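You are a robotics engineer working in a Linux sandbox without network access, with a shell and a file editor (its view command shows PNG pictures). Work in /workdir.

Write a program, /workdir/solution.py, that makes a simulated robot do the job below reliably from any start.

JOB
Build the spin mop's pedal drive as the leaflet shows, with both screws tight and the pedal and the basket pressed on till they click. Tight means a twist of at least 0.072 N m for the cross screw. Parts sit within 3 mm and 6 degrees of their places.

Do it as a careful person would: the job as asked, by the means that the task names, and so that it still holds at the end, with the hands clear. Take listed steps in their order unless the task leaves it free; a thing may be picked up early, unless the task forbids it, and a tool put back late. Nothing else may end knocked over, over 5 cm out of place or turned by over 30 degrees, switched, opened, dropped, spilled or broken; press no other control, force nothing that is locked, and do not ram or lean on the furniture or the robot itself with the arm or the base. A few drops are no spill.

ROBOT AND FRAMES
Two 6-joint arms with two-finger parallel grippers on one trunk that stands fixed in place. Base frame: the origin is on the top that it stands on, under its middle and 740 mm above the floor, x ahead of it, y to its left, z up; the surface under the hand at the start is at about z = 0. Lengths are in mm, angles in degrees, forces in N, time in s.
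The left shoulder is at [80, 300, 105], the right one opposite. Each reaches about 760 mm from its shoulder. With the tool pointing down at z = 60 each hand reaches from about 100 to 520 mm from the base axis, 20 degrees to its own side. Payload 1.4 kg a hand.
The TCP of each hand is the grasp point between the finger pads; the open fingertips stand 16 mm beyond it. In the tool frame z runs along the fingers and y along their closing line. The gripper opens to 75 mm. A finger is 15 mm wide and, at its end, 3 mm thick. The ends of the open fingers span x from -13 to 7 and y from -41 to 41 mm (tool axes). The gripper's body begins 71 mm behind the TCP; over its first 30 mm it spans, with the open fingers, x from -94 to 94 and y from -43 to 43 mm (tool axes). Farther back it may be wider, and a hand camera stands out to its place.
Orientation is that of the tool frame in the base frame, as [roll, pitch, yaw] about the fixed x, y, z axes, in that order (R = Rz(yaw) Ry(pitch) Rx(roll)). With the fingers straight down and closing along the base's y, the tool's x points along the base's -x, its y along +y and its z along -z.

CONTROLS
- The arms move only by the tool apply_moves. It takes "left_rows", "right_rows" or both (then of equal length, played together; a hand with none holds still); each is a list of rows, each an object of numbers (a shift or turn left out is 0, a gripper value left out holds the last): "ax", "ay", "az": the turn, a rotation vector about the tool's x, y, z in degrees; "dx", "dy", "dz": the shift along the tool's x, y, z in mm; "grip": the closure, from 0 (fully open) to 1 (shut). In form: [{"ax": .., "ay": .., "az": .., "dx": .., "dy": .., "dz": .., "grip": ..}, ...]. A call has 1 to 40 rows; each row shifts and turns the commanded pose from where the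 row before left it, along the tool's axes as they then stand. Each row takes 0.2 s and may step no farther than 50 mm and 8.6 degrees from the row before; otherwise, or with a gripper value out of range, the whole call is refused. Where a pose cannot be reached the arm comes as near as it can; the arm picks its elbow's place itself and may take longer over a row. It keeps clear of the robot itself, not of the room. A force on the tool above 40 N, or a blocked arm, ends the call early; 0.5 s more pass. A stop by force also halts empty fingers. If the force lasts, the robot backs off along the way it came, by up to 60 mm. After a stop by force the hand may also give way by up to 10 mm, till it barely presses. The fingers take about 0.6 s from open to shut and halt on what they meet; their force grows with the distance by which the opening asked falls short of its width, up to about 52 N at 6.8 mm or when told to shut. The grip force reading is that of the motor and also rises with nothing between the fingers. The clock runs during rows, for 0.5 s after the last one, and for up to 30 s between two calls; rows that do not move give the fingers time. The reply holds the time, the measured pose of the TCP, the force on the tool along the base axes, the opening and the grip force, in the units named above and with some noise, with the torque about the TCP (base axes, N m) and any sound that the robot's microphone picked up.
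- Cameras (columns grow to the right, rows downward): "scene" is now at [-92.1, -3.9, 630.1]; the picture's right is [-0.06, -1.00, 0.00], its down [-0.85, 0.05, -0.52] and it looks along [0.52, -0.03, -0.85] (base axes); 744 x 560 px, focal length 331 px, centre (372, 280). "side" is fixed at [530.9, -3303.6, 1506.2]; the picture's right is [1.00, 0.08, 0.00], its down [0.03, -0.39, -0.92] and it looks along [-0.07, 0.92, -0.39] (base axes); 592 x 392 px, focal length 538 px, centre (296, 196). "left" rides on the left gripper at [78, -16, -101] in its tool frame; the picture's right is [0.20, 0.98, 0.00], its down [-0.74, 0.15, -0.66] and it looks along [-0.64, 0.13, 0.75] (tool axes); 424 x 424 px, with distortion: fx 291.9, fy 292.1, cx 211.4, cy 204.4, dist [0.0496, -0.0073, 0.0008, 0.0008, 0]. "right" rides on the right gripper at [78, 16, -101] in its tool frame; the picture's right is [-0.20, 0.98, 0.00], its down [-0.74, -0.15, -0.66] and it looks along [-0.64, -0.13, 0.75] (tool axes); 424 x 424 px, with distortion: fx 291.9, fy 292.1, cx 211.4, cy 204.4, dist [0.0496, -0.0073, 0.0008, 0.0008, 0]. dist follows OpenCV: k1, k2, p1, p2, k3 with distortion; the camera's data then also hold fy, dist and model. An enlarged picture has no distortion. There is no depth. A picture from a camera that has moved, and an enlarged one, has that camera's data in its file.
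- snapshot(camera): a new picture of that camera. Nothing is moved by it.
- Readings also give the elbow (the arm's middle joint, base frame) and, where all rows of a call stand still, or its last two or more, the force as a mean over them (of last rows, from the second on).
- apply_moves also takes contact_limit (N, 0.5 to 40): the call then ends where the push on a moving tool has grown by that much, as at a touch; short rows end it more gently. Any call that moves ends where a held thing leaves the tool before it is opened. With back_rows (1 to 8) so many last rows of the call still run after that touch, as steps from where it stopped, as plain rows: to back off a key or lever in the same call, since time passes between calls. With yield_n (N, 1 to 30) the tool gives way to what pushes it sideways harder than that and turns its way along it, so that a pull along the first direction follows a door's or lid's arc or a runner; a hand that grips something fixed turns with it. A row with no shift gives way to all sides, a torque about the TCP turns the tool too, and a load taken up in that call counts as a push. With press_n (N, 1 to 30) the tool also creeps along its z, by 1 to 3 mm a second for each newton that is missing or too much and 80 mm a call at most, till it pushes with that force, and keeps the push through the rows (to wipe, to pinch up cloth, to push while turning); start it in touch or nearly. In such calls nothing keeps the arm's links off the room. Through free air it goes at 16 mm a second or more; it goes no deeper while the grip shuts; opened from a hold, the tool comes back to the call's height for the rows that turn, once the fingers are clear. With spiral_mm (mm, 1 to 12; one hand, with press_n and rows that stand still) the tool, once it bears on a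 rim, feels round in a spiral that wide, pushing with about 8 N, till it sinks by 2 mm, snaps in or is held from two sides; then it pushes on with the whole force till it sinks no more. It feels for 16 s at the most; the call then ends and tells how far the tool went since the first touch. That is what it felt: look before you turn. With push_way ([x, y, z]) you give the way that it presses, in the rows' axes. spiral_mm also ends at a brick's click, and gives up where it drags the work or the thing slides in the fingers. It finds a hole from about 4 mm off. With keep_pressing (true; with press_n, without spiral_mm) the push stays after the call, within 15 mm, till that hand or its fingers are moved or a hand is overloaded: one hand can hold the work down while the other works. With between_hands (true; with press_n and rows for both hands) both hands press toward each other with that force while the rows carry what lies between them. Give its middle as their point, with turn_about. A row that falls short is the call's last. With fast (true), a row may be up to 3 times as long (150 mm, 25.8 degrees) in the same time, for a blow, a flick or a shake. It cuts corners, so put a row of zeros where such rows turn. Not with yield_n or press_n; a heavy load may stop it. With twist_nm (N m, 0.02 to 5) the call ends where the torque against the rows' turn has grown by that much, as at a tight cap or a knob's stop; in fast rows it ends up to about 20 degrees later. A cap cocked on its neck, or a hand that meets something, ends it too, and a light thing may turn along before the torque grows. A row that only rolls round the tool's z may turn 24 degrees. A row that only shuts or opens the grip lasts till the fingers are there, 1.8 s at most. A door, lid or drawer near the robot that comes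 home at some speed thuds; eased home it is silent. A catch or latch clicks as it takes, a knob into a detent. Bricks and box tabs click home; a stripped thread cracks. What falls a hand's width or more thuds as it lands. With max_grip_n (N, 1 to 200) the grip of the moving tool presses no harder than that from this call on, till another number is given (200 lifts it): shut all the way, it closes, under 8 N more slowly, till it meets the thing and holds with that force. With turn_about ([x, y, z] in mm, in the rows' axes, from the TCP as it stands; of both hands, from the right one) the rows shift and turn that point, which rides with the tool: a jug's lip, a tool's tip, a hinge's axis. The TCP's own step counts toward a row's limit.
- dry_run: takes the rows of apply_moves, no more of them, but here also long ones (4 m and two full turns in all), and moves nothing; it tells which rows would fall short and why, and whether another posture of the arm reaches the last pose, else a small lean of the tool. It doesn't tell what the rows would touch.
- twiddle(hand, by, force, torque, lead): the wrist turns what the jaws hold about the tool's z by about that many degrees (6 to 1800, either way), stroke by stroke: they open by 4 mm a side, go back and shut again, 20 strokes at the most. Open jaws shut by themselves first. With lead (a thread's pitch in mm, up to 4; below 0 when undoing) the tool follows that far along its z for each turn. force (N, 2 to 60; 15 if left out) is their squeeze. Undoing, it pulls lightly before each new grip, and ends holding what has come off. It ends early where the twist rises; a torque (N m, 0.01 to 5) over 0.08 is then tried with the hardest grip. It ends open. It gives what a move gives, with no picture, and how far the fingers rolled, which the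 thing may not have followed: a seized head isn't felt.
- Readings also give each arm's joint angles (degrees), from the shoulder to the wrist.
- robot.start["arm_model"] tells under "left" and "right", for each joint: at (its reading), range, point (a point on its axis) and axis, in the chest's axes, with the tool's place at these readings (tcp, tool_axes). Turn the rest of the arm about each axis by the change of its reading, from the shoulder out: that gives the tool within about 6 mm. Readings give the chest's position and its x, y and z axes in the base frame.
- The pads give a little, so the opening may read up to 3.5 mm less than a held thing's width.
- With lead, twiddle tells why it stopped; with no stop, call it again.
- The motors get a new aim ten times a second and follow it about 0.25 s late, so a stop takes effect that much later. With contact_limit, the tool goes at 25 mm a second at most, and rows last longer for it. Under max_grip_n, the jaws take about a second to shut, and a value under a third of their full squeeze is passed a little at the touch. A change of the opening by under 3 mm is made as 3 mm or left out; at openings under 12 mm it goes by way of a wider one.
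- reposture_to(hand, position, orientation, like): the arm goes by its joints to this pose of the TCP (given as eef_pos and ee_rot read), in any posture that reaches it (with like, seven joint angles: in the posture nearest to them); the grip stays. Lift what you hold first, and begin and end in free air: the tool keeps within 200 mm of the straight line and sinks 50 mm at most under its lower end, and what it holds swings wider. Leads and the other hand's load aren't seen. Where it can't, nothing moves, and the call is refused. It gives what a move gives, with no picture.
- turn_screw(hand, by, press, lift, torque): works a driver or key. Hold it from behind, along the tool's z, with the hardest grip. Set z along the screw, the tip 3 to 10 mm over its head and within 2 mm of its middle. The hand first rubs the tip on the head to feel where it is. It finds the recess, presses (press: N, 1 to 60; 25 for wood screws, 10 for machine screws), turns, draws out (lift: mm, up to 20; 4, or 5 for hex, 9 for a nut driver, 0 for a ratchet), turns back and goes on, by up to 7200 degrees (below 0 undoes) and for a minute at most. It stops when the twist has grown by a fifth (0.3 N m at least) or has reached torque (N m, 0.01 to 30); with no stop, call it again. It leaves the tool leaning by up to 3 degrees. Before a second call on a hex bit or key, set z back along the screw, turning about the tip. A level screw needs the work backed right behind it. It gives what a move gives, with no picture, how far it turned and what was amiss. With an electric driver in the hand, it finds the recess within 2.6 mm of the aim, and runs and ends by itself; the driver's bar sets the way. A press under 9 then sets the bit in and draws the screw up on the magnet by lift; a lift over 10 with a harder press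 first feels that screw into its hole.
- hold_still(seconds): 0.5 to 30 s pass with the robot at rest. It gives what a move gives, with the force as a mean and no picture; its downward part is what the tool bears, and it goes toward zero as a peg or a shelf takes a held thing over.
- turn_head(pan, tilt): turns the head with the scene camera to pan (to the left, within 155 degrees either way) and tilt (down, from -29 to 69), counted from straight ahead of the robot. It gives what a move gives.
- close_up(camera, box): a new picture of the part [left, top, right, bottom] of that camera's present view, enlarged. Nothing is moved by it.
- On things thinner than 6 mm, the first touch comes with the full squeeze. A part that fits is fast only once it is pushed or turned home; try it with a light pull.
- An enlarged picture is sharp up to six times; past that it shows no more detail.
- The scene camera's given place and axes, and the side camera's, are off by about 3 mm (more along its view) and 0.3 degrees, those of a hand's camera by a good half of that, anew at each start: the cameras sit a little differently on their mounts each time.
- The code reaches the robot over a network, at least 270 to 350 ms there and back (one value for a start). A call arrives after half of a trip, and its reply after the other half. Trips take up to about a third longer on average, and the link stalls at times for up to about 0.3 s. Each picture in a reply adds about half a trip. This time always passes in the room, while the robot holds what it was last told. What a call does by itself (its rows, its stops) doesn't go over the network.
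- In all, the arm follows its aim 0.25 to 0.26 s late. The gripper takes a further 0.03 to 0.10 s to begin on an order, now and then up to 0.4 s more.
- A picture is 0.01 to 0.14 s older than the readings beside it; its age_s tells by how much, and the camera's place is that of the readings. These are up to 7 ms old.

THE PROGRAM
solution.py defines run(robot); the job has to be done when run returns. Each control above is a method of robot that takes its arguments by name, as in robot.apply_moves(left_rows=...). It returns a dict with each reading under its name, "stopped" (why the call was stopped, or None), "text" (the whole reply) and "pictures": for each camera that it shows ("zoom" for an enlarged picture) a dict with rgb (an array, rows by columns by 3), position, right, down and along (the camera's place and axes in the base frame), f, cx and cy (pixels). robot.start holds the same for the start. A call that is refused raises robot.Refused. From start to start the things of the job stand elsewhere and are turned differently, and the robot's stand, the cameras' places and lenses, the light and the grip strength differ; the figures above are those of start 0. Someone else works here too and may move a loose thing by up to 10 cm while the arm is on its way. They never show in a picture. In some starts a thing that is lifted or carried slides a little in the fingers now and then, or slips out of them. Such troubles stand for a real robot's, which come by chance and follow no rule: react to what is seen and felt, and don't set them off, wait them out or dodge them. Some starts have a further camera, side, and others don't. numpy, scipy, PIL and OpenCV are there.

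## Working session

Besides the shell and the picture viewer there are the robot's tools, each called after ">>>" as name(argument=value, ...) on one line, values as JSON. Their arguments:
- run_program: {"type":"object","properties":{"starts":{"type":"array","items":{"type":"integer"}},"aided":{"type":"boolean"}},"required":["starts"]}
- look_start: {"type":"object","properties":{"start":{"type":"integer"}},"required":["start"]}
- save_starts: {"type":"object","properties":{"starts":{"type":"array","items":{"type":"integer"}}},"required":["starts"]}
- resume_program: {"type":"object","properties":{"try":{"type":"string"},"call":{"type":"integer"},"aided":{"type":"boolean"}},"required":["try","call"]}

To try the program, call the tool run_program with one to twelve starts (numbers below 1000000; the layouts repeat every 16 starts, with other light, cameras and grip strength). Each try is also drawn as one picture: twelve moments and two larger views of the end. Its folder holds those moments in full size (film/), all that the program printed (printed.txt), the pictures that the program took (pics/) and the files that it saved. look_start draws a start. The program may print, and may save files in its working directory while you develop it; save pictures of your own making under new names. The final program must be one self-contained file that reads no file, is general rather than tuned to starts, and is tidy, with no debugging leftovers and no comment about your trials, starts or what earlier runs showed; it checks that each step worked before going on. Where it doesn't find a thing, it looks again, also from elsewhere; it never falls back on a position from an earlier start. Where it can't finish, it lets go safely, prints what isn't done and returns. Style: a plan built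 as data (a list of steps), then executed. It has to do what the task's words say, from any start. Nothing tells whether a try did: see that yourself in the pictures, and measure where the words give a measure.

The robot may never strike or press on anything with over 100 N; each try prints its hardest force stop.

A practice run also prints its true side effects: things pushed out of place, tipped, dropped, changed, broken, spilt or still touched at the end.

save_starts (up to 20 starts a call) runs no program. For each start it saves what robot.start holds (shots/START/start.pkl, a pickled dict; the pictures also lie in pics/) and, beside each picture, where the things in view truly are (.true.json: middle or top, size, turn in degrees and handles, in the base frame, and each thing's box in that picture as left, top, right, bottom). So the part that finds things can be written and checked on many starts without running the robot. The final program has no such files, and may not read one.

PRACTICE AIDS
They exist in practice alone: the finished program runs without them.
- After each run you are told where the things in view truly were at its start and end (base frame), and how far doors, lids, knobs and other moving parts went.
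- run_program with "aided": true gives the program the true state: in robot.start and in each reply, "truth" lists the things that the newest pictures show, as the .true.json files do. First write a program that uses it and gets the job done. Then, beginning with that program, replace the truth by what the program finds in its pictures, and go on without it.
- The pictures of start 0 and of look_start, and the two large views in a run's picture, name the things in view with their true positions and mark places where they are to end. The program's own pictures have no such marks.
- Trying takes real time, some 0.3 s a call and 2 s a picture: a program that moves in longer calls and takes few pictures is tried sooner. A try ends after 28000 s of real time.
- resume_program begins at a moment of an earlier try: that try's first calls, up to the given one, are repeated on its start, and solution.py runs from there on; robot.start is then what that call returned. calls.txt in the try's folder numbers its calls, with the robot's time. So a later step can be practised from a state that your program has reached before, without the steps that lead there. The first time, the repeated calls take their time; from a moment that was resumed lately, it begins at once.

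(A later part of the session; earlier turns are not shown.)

```bash
cd /workdir && cat src/n_screw.py src/o_work.py
```

```text
# ---------------------------------------------------------------- the screws

SCREW_HOME, SCREW_RUN = COVER_TOP - SCREW_SHANK, 4.8


def twirling(swing, tilts=(0,)):
    """The grasp that turns a standing screw by its head, through so many degrees either way."""
    return Grasp((0, 0, SCREW_SHANK), 0, 9.2, (0,), tilts, force=32, swings=tuple(np.linspace(swing, -swing, 5)))


class Fitter(Builder):
    """Runs the screws down with the fingers and tightens them with the screwdriver. The assembly stands free, so
    a screw that can go no further turns it along; pressed down by the screwdriver, that takes about twice the twist asked for."""
    RECESS, TIGHT = 2.5, 0.13
    WHOLE_RUN, LONGEST_RUN = 6.05 * 2 * pi, 7.4 * 2 * pi

    def follow_turn(self, camera, screw):
        """Finds the assembly anew, which may have turned along with a screw, and gives that clockwise turn."""
        cover, about = screw.root, pose(at=screw.middle)
        before = cover.kind.resting(cover.pose)
        view = self.picture(camera, cover.middle, cover.kind.shape.radius + 20)
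        starts = about @ spin(-radians(np.r_[0:28:2.5, -2.5])) @ inv(about) @ before
        found = self.fitted(view, cover, starts, 8, doubt([3, 3, 1.5], [0.7, 0.7, 3]))
        if found.merit < 0.4 and found.share > 0.2:
            raise Lost(cover)
        if found.merit > self.GOOD and found.share > 0.12:
            cover.put(found.pose)
        return -wrap(yaw_of(cover.pose) - yaw_of(before))

    def make_room(self, step, screw):
        """Sees to it that the assembly can turn along with a screw without pushing anything."""
        about = pose(at=screw.middle)
        if self.room_for_work(about @ spin(-1.5 * self.SPIN) @ inv(about) @ self.things["housing"].pose) < 0:
            self.slide_work(step)

    # ------------------------------------------------------------ with the fingers

    def at_head(self, step, turned, offset):
        """The tool's poses that have the fingertips so turned, and so far from where the screw stands in the cover."""
        return pose(turned, carry(self.things[step.host].pose, [*step.seat[:2], COVER_TOP]) + offset) @ pose(at=-FINGERTIP)

    def off_head(self, arm, step, level):
        """How far the fingertips are from the screw, at this height over the cover."""
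        return arm.pose[:3, 3] - self.at_head(step, arm.pose[:3, :3], level * UP)[:3, 3]

    def feel_cover(self, arm, step, turned):
        """Lets the open fingers down around the screw's head, with care. Gives the height at which they seem to meet the cover."""
        arm.hover(self.at_head(step, turned, 0), 13)
        self.follow_turn(arm.hand, self.things[step.part])
        arm.settle(self.at_head(step, turned, 0), FINGERTIP, within=1.2)
        level = arm.sink(self.at_head(step, turned, -7 * UP), FINGERTIP, 0.9) - 7
        arm.relax()
        return level

    def gap_under(self, screw):
        """How high a screw's head should stand over the cover, by how far it has been turned."""
        return SCREW_RUN * np.clip(1 - screw.wound / self.WHOLE_RUN, 0, 1)

    def clear_cover(self, arm, step, level):
        """Lifts the fingertips off the cover as far as the head allows, or the screw would clamp them to it."""
        gap, height = self.gap_under(self.things[step.part]), self.off_head(arm, step, level)[2]
        least = min(gap + 0.4, 1.5 + 0.4 * gap)
        if gap > 1.1 and height < least:
            arm.rise(least + 0.5 - height)
        if self.off_head(arm, step, level)[2] > gap + 2.3:
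            arm.goal = arm.q
            arm.sink(self.at_head(step, arm.pose[:3, :3], (level + least) * UP), FINGERTIP, 0.9)

    def twirl(self, arm, step, swing, berth):
        """Turns the pinched screw clockwise through one stroke, pressing on it to keep the assembly still, and draws it back
        towards its berth meanwhile. The assembly is watched on the way. Near the end the screw is turned lightly and a little at a time, till that turns along."""
        screw = self.things[step.part]
        angles = np.linspace(0, radians(2 * swing), int(np.ceil(swing / 4)) + 1)[1:]
        at = carry(arm.pose, FINGERTIP - 0.7 * X * (self.off_head(arm, step, 0) @ arm.pose[:3, 0]))
        ways = at + np.outer(angles / angles[-1], np.r_[np.clip(berth - screw.middle[:2], -3, 3), 0])
        path = arm.joints_for(pose(turn(2, -angles), ways) @ pose(at=-at) @ arm.pose)
        spun = 0.0
        while len(path) and not screw.fast:
            free = int((self.WHOLE_RUN - screw.wound) / angles[0])
            part, path = np.split(path, [np.clip(free, 1, 9)])
            arm.follow(part + [arm.pushing(posture, FINGERTIP, 4.5 if free > 1 else 0.5) for posture in part], free=False)
            screw.wound += len(part) * angles[0]
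            screw.place = shift(*step.seat[:2], SCREW_HOME + self.gap_under(screw))
            if len(path) or free <= 1:
                spun += self.follow_turn(arm.hand, screw)
                screw.fast = free <= 9 and spun > radians(3.5 if free <= 1 else 8)
                say('  creep', degrees(screw.wound), arm.twist(at), arm.force, tru(self, arm.hand, screw))

    def run_down(self, step):
        """Turns a standing screw with the fingertips, stroke by stroke, till its head is at the cover."""
        screw, cover = self.things[step.part], self.things[step.host]
        self.make_room(step, screw)
        goals, berth = cover.kind.resting(cover.pose) @ self.seats(step), screw.middle[:2]
        hold = cheapest(self.best_hold(arm, screw, twirling(swing, (0, 6, -6)), 1000 / swing + np.array([0, 4, 4]), goals, step.lift)
                        for arm in self.arms.values() for swing in (108, 102, 96, 84, 66, 45))
        if hold.arm is None:
            raise Trouble(f"no hand can turn {screw.name}")
        arm, swing = hold.arm, hold.grasp.swings[0]
        back = (hold.goal @ spin(radians(swing) * cos(np.linspace(pi, 0, 16)[1:])) @ hold.tool)[:, :3, :3]
        self.travel(arm, arm.joints_for(self.at_head(step, back[-1], step.lift * UP)), 20, self.at_head(step, back[::-2], -3 * UP))
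        self.see(arm, cover, 8)
        arm.grasp, misses, bias, level = hold.grasp, 0, np.zeros(3), self.feel_cover(arm, step, back[-1])
        while misses < 4:
            self.clear_cover(arm, step, level)
            arm.set_fingers(0, arm.grasp.force)
            misses = 0 if arm.grips else misses + 1
            say('pinch', level, self.off_head(arm, step, level), arm.width, arm.force)
            if arm.grips:
                self.twirl(arm, step, swing, berth)
            if screw.fast or screw.wound > self.LONGEST_RUN:
                self.withdraw(arm, screw, self.GAP)
                return self.see(arm, cover, 8)
            say('  twirled', arm.force, self.off_head(arm, step, level))
            heights, gap = level + np.minimum(8 + 4 * np.arange(len(back)), 15), self.gap_under(screw)
            landing = self.at_head(step, back[-1], (level + 0.5 * gap - 0.8) * UP - bias)
            arm.swoop(arm.joints_for(self.at_head(step, back, np.outer(heights, UP))), landing, 20)
            screw.wound -= self.follow_turn(arm.hand, screw)
            miss = self.off_head(arm, step, level)
            say('stroke', degrees(screw.wound), 'gap', gap, 'miss', miss, 'bias', bias, arm.force, tru(self, arm.hand, screw))
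            bias += 0.5 * np.clip(miss - (0.4 + 0.35 * gap) * UP, [-4, -4, -1], [4, 4, 1.5])
            if misses or norm(miss[:2]) > 2.8 or miss[2] > 1.2 + 0.7 * gap:
                arm.rise(11)
                arm.refresh()
                level = self.feel_cover(arm, step, back[-1])
        raise Trouble(f"the fingers miss the head of {screw.name}")

    def is_down(self, step):
        """Whether the screw has taken the assembly along, or else its head is seen close over the cover."""
        screw, cover = self.things[step.part], self.things[step.host]
        for view in self.looks_at(screw, (35, 62)) if screw.wound > self.LONGEST_RUN and not screw.fast else ():
            if self.sight_rider(view, screw, cover.pose @ shift(*step.seat[:2], SCREW_HOME + np.array([0, 2, 4])), 3, doubt([0.3, 0.3, 2], 1)):
                say('gap', screw.place[:3, 3] - [*step.seat[:2], SCREW_HOME])
                screw.fast, screw.wound = screw.place[2, 3] < SCREW_HOME + 1.2, self.WHOLE_RUN
                break
        return screw.fast

    # ------------------------------------------------------------ with the screwdriver

    def find_tip(self, view, driver, height=None):
        """Where the view shows the screwdriver's tip, given its height; None if it is not made out."""
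        start = driver.pose if height is None else raised(driver.pose, height - driver.pose[2, 3])
        found = locate(view, bit_shape(), [start], 14, doubt([3, 3, 0.1], [3, 3, 0.1]))
        say('  bit', round(found.merit, 2), found.pose[:3, 3] - driver.pose[:3, 3])
        return found.pose[:3, 3] if found.merit > 0.5 else None

    def watch(self, arm, step, height=None):
        """Finds the screw's head and the screwdriver's tip in one picture of the other hand's camera."""
        driver, screw, camera = arm.load, self.things[step.mate], self.other(arm).hand
        arm.check_grip()
        self.follow_turn(camera, screw)
        view = self.picture(camera, driver.pose[:3, 3] + 8 * UP, 55)
        self.sight_rider(view, screw, [screw.root.pose @ shift(*step.seat[:2], SCREW_HOME)], 3, doubt([1.5, 1.5, 0.1], 0.2))
        tip, grip = self.find_tip(view, driver, height), carry(driver.pose, arm.grasp.centre)
        if tip is not None:
            swing = Rotation.from_rotvec(np.cross(unit(driver.pose[:3, 3] - grip), unit(tip - grip))).as_matrix()
            driver.place = inv(arm.pose) @ pose(swing @ driver.pose[:3, :3], tip)

    def upright(self, arm, step, turned, height, aside=(0, 0)):
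        """The tool's poses that have the screwdriver so turned, with its tip so high over the screw's head."""
        return pose(turned, carry(self.things[step.mate].pose, [*aside, SCREW_LENGTH + height])) @ inv(arm.load.place)

    def feel_length(self, arm, step, turned):
        """Finds how far the screwdriver reaches, by touching the cover beside the screw."""
        aside, low = (14, -10 * np.sign(step.seat[1])), SCREW_SHANK - SCREW_LENGTH
        arm.hover(self.upright(arm, step, turned, low, aside), 10)
        self.watch(arm, step)
        if arm.sink(self.upright(arm, step, turned, low - 12, aside), arm.load.place[:3, 3], 1.1) < 1:
            raise Trouble("the screwdriver does not meet the cover")
        arm.relax()
        self.watch(arm, step, carry(self.things[step.mate].pose, [*aside, SCREW_SHANK])[2])
        arm.rise(12)

    def engage(self, arm, step, turned):
        """Sets the bit into the screw's recess."""
        driver, screw, nudge = arm.load, self.things[step.mate], np.zeros(2)
        for _ in range(8):
            arm.hover(self.upright(arm, step, turned, 0, nudge), 7)
            self.watch(arm, step)
            tip = driver.place[:3, 3]
            arm.settle(self.upright(arm, step, turned, 0, nudge), tip, within=0.9)
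            arm.sink(self.upright(arm, step, turned, 2, nudge), tip)
            if norm(carry(inv(screw.pose), driver.pose[:3, 3])[:2] - nudge) > 1.5:
                arm.settle(self.upright(arm, step, turned, 0, nudge), tip, within=0.9)
            arm.sink(self.upright(arm, step, turned, -self.RECESS - 2, nudge), tip, 0.9)
            arm.push(arm.q, tip, 4)
            view = self.picture(self.other(arm).hand, driver.pose[:3, 3] + 8 * UP, 55)
            seen = self.find_tip(view, driver, screw.pose[2, 3] + SCREW_LENGTH - self.RECESS)
            miss = carry(inv(screw.pose), driver.pose[:3, 3] if seen is None else seen)[:2]
            say('engage', miss, 'felt', carry(inv(screw.pose), driver.pose[:3, 3]) - [0, 0, SCREW_LENGTH])
            if norm(miss) < 3:
                return
            nudge = 0.7 * nudge - 0.3 * np.clip(miss, -2.5, 2.5)
            arm.relax()
            arm.rise(9)
        raise Trouble(f"the bit does not find the recess of {screw.name}")

    def drive(self, arm, step, turns):
        """Turns the engaged bit through one sweep, pressing on it. Tells whether the screw is tight."""
        driver, screw = arm.load, self.things[step.mate]
        at, tip, force, spun = driver.pose[:3, 3], driver.place[:3, 3], 11, 0.0
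        for posture in arm.joints_for(pose(turns, at) @ inv(driver.place)):
            arm.push(posture, tip, force)
            spun += self.follow_turn(self.other(arm).hand, screw)
            say('drive', force, degrees(spun), arm.twist(at), driver.pose[:3, 3] - at, arm.force, tru(self, self.other(arm).hand, screw))
            if spun > radians(4):
                if arm.twist(at) > self.TIGHT or force > 12:
                    return True
                force, spun = 16, radians(1)
        return False

    def tighten(self, step):
        """Tightens a screw with the screwdriver in one hand, while the other hand watches."""
        driver, screw, cover = self.things[step.part], self.things[step.mate], self.things[step.host]
        self.make_room(step, screw)
        grasp = driver.kind.grasps[0]
        hold = self.fetch(driver, cover.kind.resting(cover.pose) @ self.seats(step), step.lift, grasp)
        arm, watcher = hold.arm, self.other(hold.arm)
        turns = (hold.goal @ spin(radians(np.linspace(grasp.swings[0], grasp.swings[-1], 14))))[:, :3, :3]
        self.travel(arm, arm.joints_for(self.upright(arm, step, turns[0], step.lift)))
        arm.station = np.concatenate([arm.joints_for(self.upright(arm, step, turns[[0, 3, 6, 8, 11, 13]], h)) for h in (0, step.lift)])
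        self.travel(watcher, self.vantage(watcher, (screw.middle + cover.middle) / 2 + 12 * UP, (200, 450), slants=(35, 60)), 0)
        watcher.station = watcher.q[None]
        self.see(watcher, cover, 8)
        self.watch(arm, step)
        _dump(self, step.mate + ' up')
        self.feel_length(arm, step, turns[0])
        for _ in range(10):
            self.engage(arm, step, turns[0])
            tight = self.drive(arm, step, turns)
            arm.relax()
            arm.rise(step.lift if tight else 12)
            if tight:
                arm.station = watcher.station = None
                return
            arm.follow(arm.joints_for(self.upright(arm, step, turns[::-1], 11)))
        raise Trouble(f"{screw.name} does not get tight")

    def put_back(self, step):
        """Lays a tool where it was taken from."""
        tool = self.things[step.part]
        spots = shift(*np.r_[[[0, 0]], ring(0, 0, 15, 8)].T) @ tool.home
        room = self.room_at(tool, spots)
        hold = self.fetch(tool, spots[room >= min(room.max(), 20)], 40, tool.kind.grasps[-1])
        self.lay_down(hold.arm, hold.goal)

    def is_back(self, step):
        tool = self.things[step.part]
        if tool.home is None or tool.parent:
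            return not tool.parent
        return norm(tool.middle - carry(tool.home, tool.kind.shape.centre)) < 35 and tool.pose[:3, 2] @ tool.home[:3, 2] > cos(radians(20))
# ---------------------------------------------------------------- working through the plan

class Worker(Fitter):
    """Does each step till it has worked, and sorts things out between the attempts."""
    ATTEMPTS = 8

    def find(self, things):
        """Makes sure that it is known where the things are."""
        if any(thing.root.place is None for thing in things):
            self.take_stock(things)
        for thing in things:
            if thing.root.place is None:
                raise Missing(f"the {thing.root.name} is nowhere to be seen")

    def recover(self, step, trouble):
        """Lifts the hands clear after a mishap, and gives up what is no longer known."""
        reply, host = self.robot.hold_still(seconds=0.5), self.things[step.host]
        for arm in self.arms.values():
            arm.read(reply)
            arm.refresh()
            arm.station = None
            if arm.load and (arm.load.fast or not arm.grips):
                thing, arm.load = arm.load, None
                if step.entry and thing.name == step.part and host.root.place is not None and norm(self.offset(step)[:2]) < 15:
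                    thing.put(self.seat(step), host)
                else:
                    thing.put(None)
            with suppress(Trouble, self.robot.Refused):
                if arm.grasp and arm.grips and not arm.load:
                    arm.set_fingers(arm.grasp.width + 2 * self.LET_GO)
                if min(arm.pose[2, 3], arm.load.pose[2, 3] if arm.load else np.inf) < 85:
                    arm.line(raised(arm.pose, 40), 5, free=False)
        part = self.things[step.part]
        if isinstance(trouble, Lost) or part.place is not None and not part.parent and part.askew:
            thing = trouble.thing if isinstance(trouble, Lost) else part
            place, parent = thing.place, thing.parent
            thing.put(None)
            if parent:
                self.take_stock([thing], 3)
                if thing.place is None:
                    thing.put(place, parent)

    def perform(self, step):
        stuck = 0
        for attempt in range(self.ATTEMPTS):
            try:
                self.find([self.things[name] for name in (step.part, step.host, step.mate) if name])
                if attempt and step.check and step.check(self, step):
                    return
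                if stuck == 2:
                    stuck = -1
                    self.slide_work(step)
                step.action(self, step)
                if step.check and not step.check(self, step):
                    raise Trouble(f"the {step.part} is not seen in its place")
                return
            except Missing:
                raise
            except Exception as trouble:
                print(f"Trying to {step.text}: {trouble}.")
                say('TROUBLE', trouble, '' if isinstance(trouble, Trouble) else _tb.format_exc())
                stuck += not isinstance(trouble, Lost)
                self.recover(step, trouble)
        raise Trouble(f"{self.ATTEMPTS} attempts have failed")

    def get_ready(self):
        """Finds the things and calibrates both arms on them."""
        self.take_stock([self.things[step.part] for step in self.plan])
        for arm in self.arms.values():
            with suppress(Trouble):
                self.acquaint(arm)

    def wind_up(self):
        """Empties the hands, sees the screwdriver back in its place and folds the arms up."""
        back = next(step for step in self.plan if step.action is Fitter.put_back)
        for arm, _ in product(self.arms.values(), range(3)):
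            with suppress(Exception):
                if arm.load and arm.load.name != back.part:
                    self.put_aside(arm)
        with suppress(Exception):
            if self.things[back.part].place is None or not self.is_back(back):
                self.perform(back)
        for arm in 2 * [self.arms[self.working], self.other(self.arms[self.working])]:
            with suppress(Exception):
                if arm.load:
                    self.put_aside(arm)
                self.park(arm)
```

```bash
cd /workdir && cat dev/hook.py && cat dev/lg.sh && cat dev/lib.py && cat dev/t73.py && ls runs | tail -15 && df -h /workdir | tail -1
```

```text
# ---------------------------------------------------------------- DEV HOOK
import pickle as _pk, time as _time, base64 as _b64, zlib as _zl, traceback as _tb
np.set_printoptions(precision=2, suppress=True, linewidth=200)
class _Dev:
    n = 0; t = 0; fits = []; calls = []; states = {}; log = None; truth = []; pics = {}; reads = {}; last = None; cap = 1e9; wall = 1e9; t0 = _time.time()
class _Cap(BaseException): pass
def say(*a):
    if _Dev.log is None: _Dev.log = open('log.txt', 'w')
    print(f'[{_Dev.n} {_Dev.t:.0f}s]', *a, file=_Dev.log, flush=True)
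class _Spy:
    def __init__(s, robot): s._r, s.start, s.Refused = robot, robot.start, robot.Refused
    def __getattr__(s, name):
        def call(**k):
            if _Dev.t > _Dev.cap or _time.time() - _Dev.t0 > 60 * _Dev.wall: raise _Cap()
            if len(_Dev.pics) > 20: _save()
            r = getattr(s._r, name)(**k); _Dev.n += 1; _Dev.t = r.get('t', _Dev.t)
            if name == 'dry_run':
                if 'every row' not in r['text']: say('  dry', r['text'][:200])
            elif name != 'close_up':
                _Dev.calls.append((_Dev.n, name, {a: b for a, b in k.items() if 'rows' not in a}, {a: b for a, b in r.items() if a not in ('pictures', 'truth')}))
                odd = {a: b for a, b in r.items() if b and a not in ('t', 'text', 'pictures', 'truth', 'stops so far') and not a.startswith(('left_', 'right_', 'chest', 'head')) and 'allow a turn' not in a}
                if odd: say('  reply', name, odd)
            else:
                r['pictures']['zoom']['n'] = _Dev.n; _Dev.pics[_Dev.n] = cv2.imencode('.jpg', r['pictures']['zoom']['rgb'], [cv2.IMWRITE_JPEG_QUALITY, 93, cv2.IMWRITE_JPEG_SAMPLING_FACTOR, cv2.IMWRITE_JPEG_SAMPLING_FACTOR_444])[1]
                if 'truth' in r: _Dev.truth.append((_Dev.n, r['truth'])); _Dev.last = r['truth']
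                _Dev.reads[_Dev.n] = dict({a: b for a, b in r.items() if a not in ('pictures', 'truth')}, cam={a: b for a, b in r['pictures']['zoom'].items() if a != 'rgb'})
            return r
        return call
_view_init = View.__init__
def _vi(self, picture, *a, **k):
    _view_init(self, picture, *a, **k); self.n = picture.get('n', -1)
View.__init__ = _vi
_fitted = Bench.fitted
def _f(self, view, thing, starts, reach, spread, *a, **k):
    f = _fitted(self, view, thing, starts, reach, spread, *a, **k)
    if view.size[0] < 800:
        arm = self.arms.get(view.camera)
        _Dev.fits.append(dict(n=view.n, name=thing.name, cam=view.camera, f=view.f, centre=view.centre, pose=view.pose, white=view.white, covers=[c.astype(np.float32) for c in view.covers],
            starts=np.array(starts), reach=reach, spread=spread, found=f.pose, merit=(f.outline, f.edges, f.share), held=isinstance(thing.parent, Arm),
            axes=thing.parent.pose[:3, :3] if thing.parent else np.eye(3), others=[(t.name, t.pose) for t in self.known(thing)], hand=arm and (arm.width, arm.pose)))
        c = thing.kind.shape.centre; d = carry(f.pose, c) - carry(starts[0], c); r = degrees(Rotation.from_matrix(f.pose[:3, :3] @ starts[0][:3, :3].T).as_rotvec())
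        if isinstance(thing.parent, Arm): d, r = d @ thing.parent.pose[:3, :3], r @ thing.parent.pose[:3, :3]
        if view.camera != 'scene' or f.merit > .55: say(f'  fit {view.camera} {thing.name}{" (held)" if isinstance(thing.parent, Arm) else ""} {f.outline:.2f}/{f.edges:.2f} sh{f.share:.2f} d', d.round(1), 'r', r.round(1))
    return f
Bench.fitted = _f
_send = Arm.send
def _s(self, aims, *a, **k):
    ok = _send(self, aims, *a, **k); _Dev.calls and _Dev.calls[-1][2].update(hand=self.hand, aim=aims[-1], q=self.q, rows=len(aims), tool=self.pose); return ok
Arm.send = _s
def _dump(b, label):
    try: _dump0(b, label)
    except Exception: say('DUMP FAILED', _tb.format_exc())
def _dump0(b, label):
    key = lambda p: None if p is None else ('arm', p.hand) if isinstance(p, Arm) else ('thing', p.name)
    plain = lambda o, *skip: {k: v for k, v in vars(o).items() if k not in skip}
    _Dev.states[label] = _pk.dumps(dict(n=_Dev.n, model=plain(b.model, 'sightings'), sightings=[vars(s) for s in b.model.sightings], clutter=np.packbits(b.clutter.taken),
        arms={h: dict(plain(a, 'robot', 'model', 'load', 'reply', 'grasp', 'pressed'), load=a.load and a.load.name, grasp=a.grasp and (a.grasp.width,a.grasp.centre,a.grasp.force)) for h, a in b.arms.items()},
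        things={k: dict(plain(t, 'kind', 'parent'), parent=key(t.parent), lie=t.kind.lie) for k, t in b.things.items()},
        lenses={k: dict(f=v.f, cx=v.centre[0] + .5, cy=v.centre[1] + .5, size=v.size, white=v.white) for k, v in b.lenses.items()},
        rest=plain(b, 'robot', 'model', 'clutter', 'arms', 'things', 'lenses', 'plan', 'body')))
    say('=== STATE', label, 'wall', round((_time.time() - _Dev.t0) / 60, 1))
def _restore(cls, robot, blob):
    S = _pk.loads(blob); b = cls.__new__(cls); b.robot = robot; _Dev.n = S['n']
    b.model = Calibration.__new__(Calibration); vars(b.model).update(S['model']); b.model.sightings = [Sighting(**s) for s in S['sightings']]
    b.clutter = Clutter(); b.clutter.taken = np.unpackbits(S['clutter'])[:b.clutter.taken.size].reshape(Clutter.SIZE) > 0
    b.clutter.apart = cv2.distanceTransform((~b.clutter.taken).astype(np.uint8), cv2.DIST_L2, 5).clip(0, 250) * Clutter.CELL
    b.lenses = {k: View(dict(v, rgb=np.zeros((*v['size'][::-1], 3), np.uint8)), np.eye(4), v['white']) for k, v in S['lenses'].items()}
    table = kinds(); b.things = {k: Thing(k, table[k.rstrip(' 12')]) for k in S['things']}; b.arms = {}
    for h, a in S['arms'].items():
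        arm = b.arms[h] = Arm(robot, h, b.model); vars(arm).update(a); arm.load = b.things.get(a['load']); arm.grasp = a.get('grasp') and Grasp((a['grasp']+(None,))[1], 0, a['grasp'][0], ())
    for k, t in S['things'].items():
        vars(b.things[k]).update(t); b.things[k].kind.lie = t.get('lie', b.things[k].kind.lie); p = t['parent']; b.things[k].parent = p and (b.arms if p[0] == 'arm' else b.things)[p[1]]
    vars(b).update(S['rest']); b.plan = PLAN; b.body = Obstacles([(KEEP_OUT, np.eye(4))], ((), ()), Clutter()); return b
def _save():
    _pk.dump(dict(fits=_Dev.fits, calls=_Dev.calls, states=_Dev.states, truth=_Dev.truth, pics=_Dev.pics, reads=_Dev.reads), open('log.pkl', 'ab'))
    for k in ('fits', 'calls', 'states', 'truth', 'pics', 'reads'): getattr(_Dev, k).clear()
def _guard(f):
    def run(robot):
        t0 = _time.process_time()
        try: f(_Spy(robot))
        except _Cap: say('TIME CAP'); print('TIME CAP')
        except Exception: say(_tb.format_exc()); print(_tb.format_exc().strip().split(chr(10))[-1])
        say('cpu', _time.process_time() - t0, 'rss', __import__('resource').getrusage(0).ru_maxrss >> 10); _save()
    return run
#!/bin/bash
# lg.sh run from to [all]: log lines between call numbers
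awk -F'[][]' -v a=${2:-0} -v b=${3:-99999} '/^\[/{split($2,x," "); n=x[1]} n>=a && n<=b' /workdir/runs/$1/log.txt | { if [ -z "$4" ]; then grep -v "  fit "; else cat; fi; } | grep -v '^  File\|^    \|^$' | sed -E 's/([0-9]\.[0-9]{2})[0-9]+/\1/g; s/  +/ /g' | cut -c1-200
import glob,pickle,time,sys
sys.path.insert(0,'/workdir/dev')
for _f in sorted(glob.glob('/workdir/src/[a-y]_*.py')): exec(compile(open(_f).read(),_f,'exec'))
from util import sheet, load
np.set_printoptions(precision=2,suppress=True,linewidth=170)
def overlay(view,items,others=(),scale=2):
    im=cv2.resize(view.raw,None,fx=scale,fy=scale,interpolation=cv2.INTER_CUBIC)
    for shape,T in items:
        e=Edges(view,shape,T,others,2500)
        if not len(e.points): continue
        at,_=e.drawn(inv(view.pose)@T)
        for a,o in zip(((at+.5)*scale-.5).round().astype(int),e.outline):
            cv2.circle(im,tuple(map(int,a)),1 if scale>1.5 else 0,(255,0,255) if o else (255,255,0),-1)
    return im
def bundle(build,x,step,items,pose_of,reach=(4,3,2.5,2.5,2.5,2.5)):
    """items: (view, others, key); pose_of(x,key) -> pose. Least squares on the distance to found edge points."""
    from scipy.spatial import cKDTree
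    from scipy.optimize import least_squares
    x0=x.copy()
    for r in reach:
        S=build(x); obs=[]
        for v,o,key in items:
            T=pose_of(x,key); e=Edges(v,S,T,o,600); found,n,w=e.search(inv(v.pose)@T,r); obs.append((v,key,e.index,e.outward*(np.abs(S.marks[2][e.index,2])*(S.marks[4][e.index]==WIRE))[:,None],found,n,w,S.marks[0][e.index]))
        base=S; w0=np.abs(S.marks[2][:,2]).max()
        def res(y):
            S=build(x+y*step,base); out=[]
            for v,key,idx,off,found,n,w,_ in obs:
                p=S.marks[0][idx]+off*np.abs(S.marks[2][:,2]).max()/w0
                out.append(((found-v.project(carry(pose_of(x+y*step,key),p)))*n).sum(1)*np.sqrt(w))
            return np.r_[np.concatenate(out),(x+y*step-x0)/step*.3]
        s=least_squares(res,np.zeros(len(x)),loss='cauchy',f_scale=.5,diff_step=None,jac=lambda y:np.array([(res(y+d*.02)-res(y))/.02 for d in np.eye(len(y))]).T,max_nfev=5); x=x+s.x*step
    return x
class Fake:
    """Serves saved scene tiles."""
    def __init__(s,n,k=0):
        s.L=load(f'009_start{n}'); s.start=dict(s.L['start']); s.use(k); s.truth=[]
        for t in s.L['truth']:
            if not any(u['name']==t['name'] and norm(np.subtract(u['centre'],t['centre']))<5 for u in s.truth): s.truth.append(t)
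    def use(s,k):
        S=s.L['sets'][k]; T=S['tiles']; s.start.update(S['read']); s.p=T[0]
        s.big=np.vstack([np.hstack([t['rgb'] for t in T[3*j:3*j+3]]) for j in range(3)])
    def close_up(s,camera,box):
        z=744/(box[2]-box[0])/3; M=np.float32([[z,0,-3*box[0]*z+(z-1)/2],[0,z,-3*box[1]*z+(z-1)/2]])
        src=s.big if z>=1 else cv2.GaussianBlur(s.big,(0,0),.35/z)
        return {'pictures':{'zoom':dict(s.p,rgb=cv2.warpAffine(src,M,(744,560),flags=cv2.INTER_CUBIC),f=s.p['f']*z,cx=(s.p['cx']-3*box[0])*z,cy=(s.p['cy']-3*box[1])*z)}}
exec(open('/workdir/dev/hook.py').read().split('_view_init = View')[0].split('class _Dev')[0])
def restore(run,label,cls=None):
    """Bench state of a try, with a dummy robot."""
    src=open('/workdir/dev/hook.py').read(); g=dict(globals()); exec(src[src.index('class _Dev'):src.index('def say')]+src[src.index('def _restore'):src.index('def _save')],g)
    class R: start=pickle.load(open('/workdir/shots/0/start.pkl','rb'))
    return g['_restore'](cls or globals().get('Builder',Mover),R,load(run)['states'][label])
from v import *
ims=[]
for a in sys.argv[2:]:
    s,k=a.split(':'); run=f'{sys.argv[1]}_start{s}'; L=load(run); n=int(k)
    F=[F for F in L['fits'] if F['n']==n][-1]; v=view_of(run,F); S=K['screw'].shape
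    p=v.project(carry(F['starts'][0],S.centre)); r=int(v.ball(carry(F['starts'][0],S.centre),13)[1])
    for im in (v.raw,overlay(v,[(S,F['starts'][0])],others_of(F),1),overlay(v,[(S,F['found'])],others_of(F),1)):
        ims.append(cv2.resize(cv2.getRectSubPix(im,(2*r,2*r),tuple(map(float,p))),(280,280),interpolation=cv2.INTER_CUBIC))
sheet(ims,'a.png',6,1,[a for a in sys.argv[2:] for _ in range(3)])
046_start4
046_start6
047_start3
048_start32
048_start33
048_start34
048_start35
048_start36
048_start38
048_start39
048_start40
048_start42
048_start43
048_start46
048_start47
/dev/vda        252G  7.3G   74G   9% /
```

```bash
cd /workdir && sh dev/lg.sh 048_start32 0 99999 all | grep -n "bit\|engage" | head -30; diff src_048/d_parts.py src/d_parts.py | grep -A6 -B2 bit_shape | head -40; grep -n "def bit_shape" -A5 src_048/d_parts.py
```

```text
503:[932 1474s] bit 0.46 [-1.26 0.76 -0.01]
507:[937 1482s] bit 0.58 [-2.05 -0.39 0.01]
510:[945 1491s] bit 0.73 [-1.83 -0.19 1.28]
513:[949 1496s] bit 0.48 [ 0.9 -0.86 0. ]
515:[962 1515s] bit 0.73 [ 0.17 -0.25 1.14]
516:[962 1515s] engage [ 0.33 -0.04] felt [ 0.04 0.03 -3.63]
532:[984 1540s] bit 0.69 [ 1.58 -0.64 -0.01]
536:[987 1544s] bit 0.7 [12.21 16.78 -0.02]
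539:[994 1552s] bit 0.72 [ 1.67 0.1 -0.71]
542:[999 1559s] bit 0.75 [-12.79 -12.04 -0.02]
544:[1012 1580s] bit 0.73 [10.75 12.65 5.21]
545:[1012 1580s] engage [-2.13 14.35] felt [ 0.53 -2.04 -7.68]
548:[1017 1585s] bit 0.69 [ 4.47 6.25 -0.01]
550:[1036 1619s] bit 0.68 [-1.68 -2.19 10.68]
551:[1036 1619s] engage [-4.51 -4.12] felt [ -5.08 -1.43 -13.24]
554:[1041 1624s] bit 0.83 [-1.1 -0.65 -0.01]
556:[1048 1635s] bit 0.66 [ -6.68 -12.2 5.55]
557:[1048 1635s] engage [ -0.85 -11.99] felt [-5.76 1.02 -8.08]
560:[1055 1642s] bit 0.76 [ 0.67 -0.37 -0.02]
563:[1068 1665s] bit 0.65 [ -7.57 -11.72 5.72]
564:[1068 1665s] engage [ 2.75 -13.44] felt [-1.23 -0.07 -8.24]
567:[1073 1669s] bit 0.68 [-1.41 -0.73 -0.02]
570:[1087 1694s] bit 0.66 [5.46 5.71 5.55]
571:[1087 1694s] engage [-2.43 8.31] felt [-1.61 0.45 -8.12]
574:[1093 1700s] bit 0.68 [-4.2 -7.86 0.02]
577:[1111 1734s] bit 0.64 [-1.61 -1.01 0.92]
578:[1111 1734s] engage [-1.85 -1.94] felt [-1.57 -0.06 -3.41]
609:[1145 1775s] bit 0.77 [-1.03 -0.47 -0.01]
611:[1155 1790s] bit 0.75 [-0.38 -0.98 1.47]
612:[1155 1790s] engage [ 0.84 -0.73] felt [ 0.32 0.18 -3.98]
91:def bit_shape(length=35):
92-    solids, edges = lathe([(0, 0.7), (2.4, 2.7), (12, 3), (length, 3)], ring(0, 0, 1, 12))
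93-    return Shape(solids, "black", 0.6, edges + hole(0, 0, 15.9, 3.05))
94-
95-
96-def driver_shape():
```

```bash
cd /workdir && diff -r src_048 src | head -60; grep -n "def bit_shape" -A4 solution.py; grep -n "def find_tip" -A8 solution.py; cat dev/v.py; cat dev/vv.py
```

```text
diff -r src_048/d_parts.py src/d_parts.py
124,125c124,125
<     of the closing line from its y, the tilts about that line and the leans about its y; the force; and the turns about
<     its z through which it is to be swung at its goal. The angles are in degrees."""
---
>     of the closing line from its y, the tilts about that line and the leans about its y; the force; the turns about its z through
>     which it is to be swung at its goal; how much further than to that width the fingers may shut; and how ill it is liked. Angles are in degrees."""
133a134,135
>     give: float = 3.6
>     cost: float = 0.0
143c145
< class HeadGrasp(Grasp):
---
> class LowGrasp(Grasp):
158,159c160,161
<     turns that look nearly alike its period falls, the merit that a fit must have for it to count as found, how
<     costly a hold may be before it is rather laid down on the way, and by how many degrees it may lean after a fall."""
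---
>     turns that look nearly alike its period falls, how costly a hold may be before it is rather laid down on the way,
>     and by how many degrees it may lean after a fall."""
166d167
<     least: float = 0.72
173a175,178
>     def unrolled(self, T):
>         """The pose T; a round thing that lies on its side is rolled to have the usual side down."""
>         return T @ spin(np.arctan2(-T[2, 1], -T[2, 0]) * (self.lie[2, 2] < 0.5))
> 
192,193c197,200
<     head = HeadGrasp((0, 0, 15.5), 0, 9.2, EITHER_WAY, (0,), (-38, -42, -46, -54, -63, -72, -80), force=45)
<     askew = replace(head, yaws=(0, 25, -25, 50, -50, 180, 205, 155, 230, 130), tilts=(0, 12, -12), leans=tuple(range(-120, -39, 10)))
---
>     head = LowGrasp((0, 0, 15.5), 0, 9.2, EITHER_WAY, (0,), (-38, -42, -46, -54, -63, -72, -80), force=45)
>     askew = replace(head, yaws=(0, 25, -25, 180, 205, 155), tilts=(0, 10, -10), leans=tuple(range(-120, -39, 10)))
>     shank = replace(askew, centre=(0, 0, 7), tilts=(0, 6, -6), give=7.5, cost=5)
>     knob = Grasp((-4, 2, 30.5), 4.2, 15, EITHER_WAY, force=40)
199c206
<                       [Grasp((-4, 2, 30.5), 4.2, 15, EITHER_WAY, force=40), Grasp((PINS["spindle"], AXLE_Y, 32), 5.7, 28, ANY_WAY, force=52)]),
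---
>                       [replace(knob, tilts=knob.tilts[:7]), knob, Grasp((PINS["spindle"], AXLE_Y, 32), 5.7, 28, ANY_WAY, force=52)]),
213c220
<                             [replace(handle, yaws=(0,), swings=(52, 26, 0, -26, -52)), handle], shift(-102, 0, 3) @ spin(radians(85.6), 1), leans=()),
---
>                             [replace(handle, yaws=(0,), swings=(52, 26, 0, -26, -52)), handle], shift(-102, 0, 3) @ spin(radians(85.6), 1), leans=(0, 12)),
217c224
<         "screw": Kind(screw_shape(), 2 * pi, [post(4.6, SCREW_LENGTH)], [head, askew], shift(z=3.6) @ spin(SCREW_LYING, 1) @ shift(z=-9)),
---
>         "screw": Kind(screw_shape(), 2 * pi, [post(4.6, SCREW_LENGTH)], [head, askew, shank], shift(z=3.6) @ spin(SCREW_LYING, 1) @ shift(z=-9)),
diff -r src_048/h_arm.py src/h_arm.py
244c244
<         return -3.6 < self.width - self.grasp.width < 1.5
---
>         return -self.grasp.give < self.width - self.grasp.width < 1.5
diff -r src_048/i_bench.py src/i_bench.py
63,64c63,65
<     """The robot's arms and cameras, and what they have found out about the things on the table."""
<     GOOD = 0.6
---
>     """The robot's arms and cameras, and what they have found out about the things on the table.
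>     A fit needs the merit GOOD to bear out a thing where it is expected, and SURE to find it elsewhere."""
>     GOOD, SURE = 0.6, 0.72
396:def bit_shape(length=35):
397-    return Shape(turned_solids([(0, 0.7), (2.4, 2.7), (12, 3), (length, 3)], ring(0, 0, 1, 12)), "black", 0.6, hole(0, 0, 15.9, 3.05))
398-
399-
400-def driver_shape():
2589:    def find_tip(self, view, driver, height=None):
2590-        """Where the view shows the screwdriver's tip, given its height; None if it is not made out."""
2591-        start = driver.pose if height is None else raised(driver.pose, height - driver.pose[2, 3])
2592-        found = locate(view, bit_shape(), [start], 14, doubt([3, 3, 0.1], [3, 3, 0.1]))
2593-        say('  bit', round(found.merit, 2), found.pose[:3, 3] - driver.pose[:3, 3])
2594-        return found.pose[:3, 3] if found.merit > 0.5 else None
2595-
2596-    def watch(self, arm, step, height=None):
2597-        """Finds the screw's head and the screwdriver's tip in one picture of the other hand's camera."""
"""v.py run n1 n2 ... : pictures with the last fit drawn (prefix r = raw)"""
from lib import *
from PIL import Image
K=kinds()
import functools
load=functools.cache(load)
def raw(run,n): return cv2.imdecode(load(run)['pics'][n],1) if 'pics' in load(run) else np.array(Image.open(f'/workdir/runs/{run}/pics/{mapped(run,n)}').convert('RGB'))
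def mapped(run,n):
    cs=[int(l.split()[0]) for l in open(f'/workdir/runs/{run}/calls.txt') if 'close_up' in l]
    return sorted(f.split('/')[-1] for f in glob.glob(f'/workdir/runs/{run}/pics/*zoom.png'))[cs.index(n)]
def view_of(run,F):
    return View(dict(rgb=raw(run,F['n']),f=F['f'],cx=F['centre'][0]+.5,cy=F['centre'][1]+.5),F['pose'],F['white'],F['covers'],F['cam'])
def others_of(F):
    return [(K[n.rstrip(' 12')].shape,T) for n,T in F['others'] if norm(T[:3,3]-F['found'][:3,3])<200]+([(fingers(F['hand'][0]),F['hand'][1])] if F['hand'] else [])
if __name__=='__main__':
    run=sys.argv[1]; L=load(run); ims=[]; args=sys.argv[2:]
    for a in args:
        n=min(L['pics'],key=lambda m:abs(m-int(a.lstrip('r'))-.1)); Fs={F['name']:F for F in L['fits'] if F['n']==n}
        if a[0]=='r' or not Fs: im=raw(run,n)
        else:
            for k,F in enumerate(Fs.values()):
                v=view_of(run,F)
                if k: v.raw=im
                im=overlay(v,[(K[F['name'].rstrip(' 12')].shape,F['found'])],others_of(F),1)
        ims.append(im if im.shape[1]<500 else cv2.resize(im,(563,424),interpolation=cv2.INTER_AREA)[:,70:494])
    sheet(ims,'a.png',min(3,len(ims)) if len(ims)!=4 else 2,1,args)
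"""vv.py 048 47:19 43:r1140 ... pictures from several tries"""
from v import *
ims=[]
for a in sys.argv[2:]:
    s,k=a.split(':'); run=f'{sys.argv[1]}_start{s}'; L=load(run)
    n=min(L['pics'],key=lambda m:abs(m-int(k.lstrip('r'))-.1)); Fs={F['name']:F for F in L['fits'] if F['n']==n}; im=raw(run,n)
    for F in Fs.values() if k[0]!='r' else ():
        v=view_of(run,F); v.raw=im; im=overlay(v,[(K[F['name'].rstrip(' 12')].shape,F['found'])],others_of(F),1)
    ims.append(im if im.shape[1]<500 else cv2.resize(im,(563,424),interpolation=cv2.INTER_AREA)[:,70:494])
sheet(ims,'a.png',min(3,len(ims)) if len(ims)!=4 else 2,1,sys.argv[2:])
```

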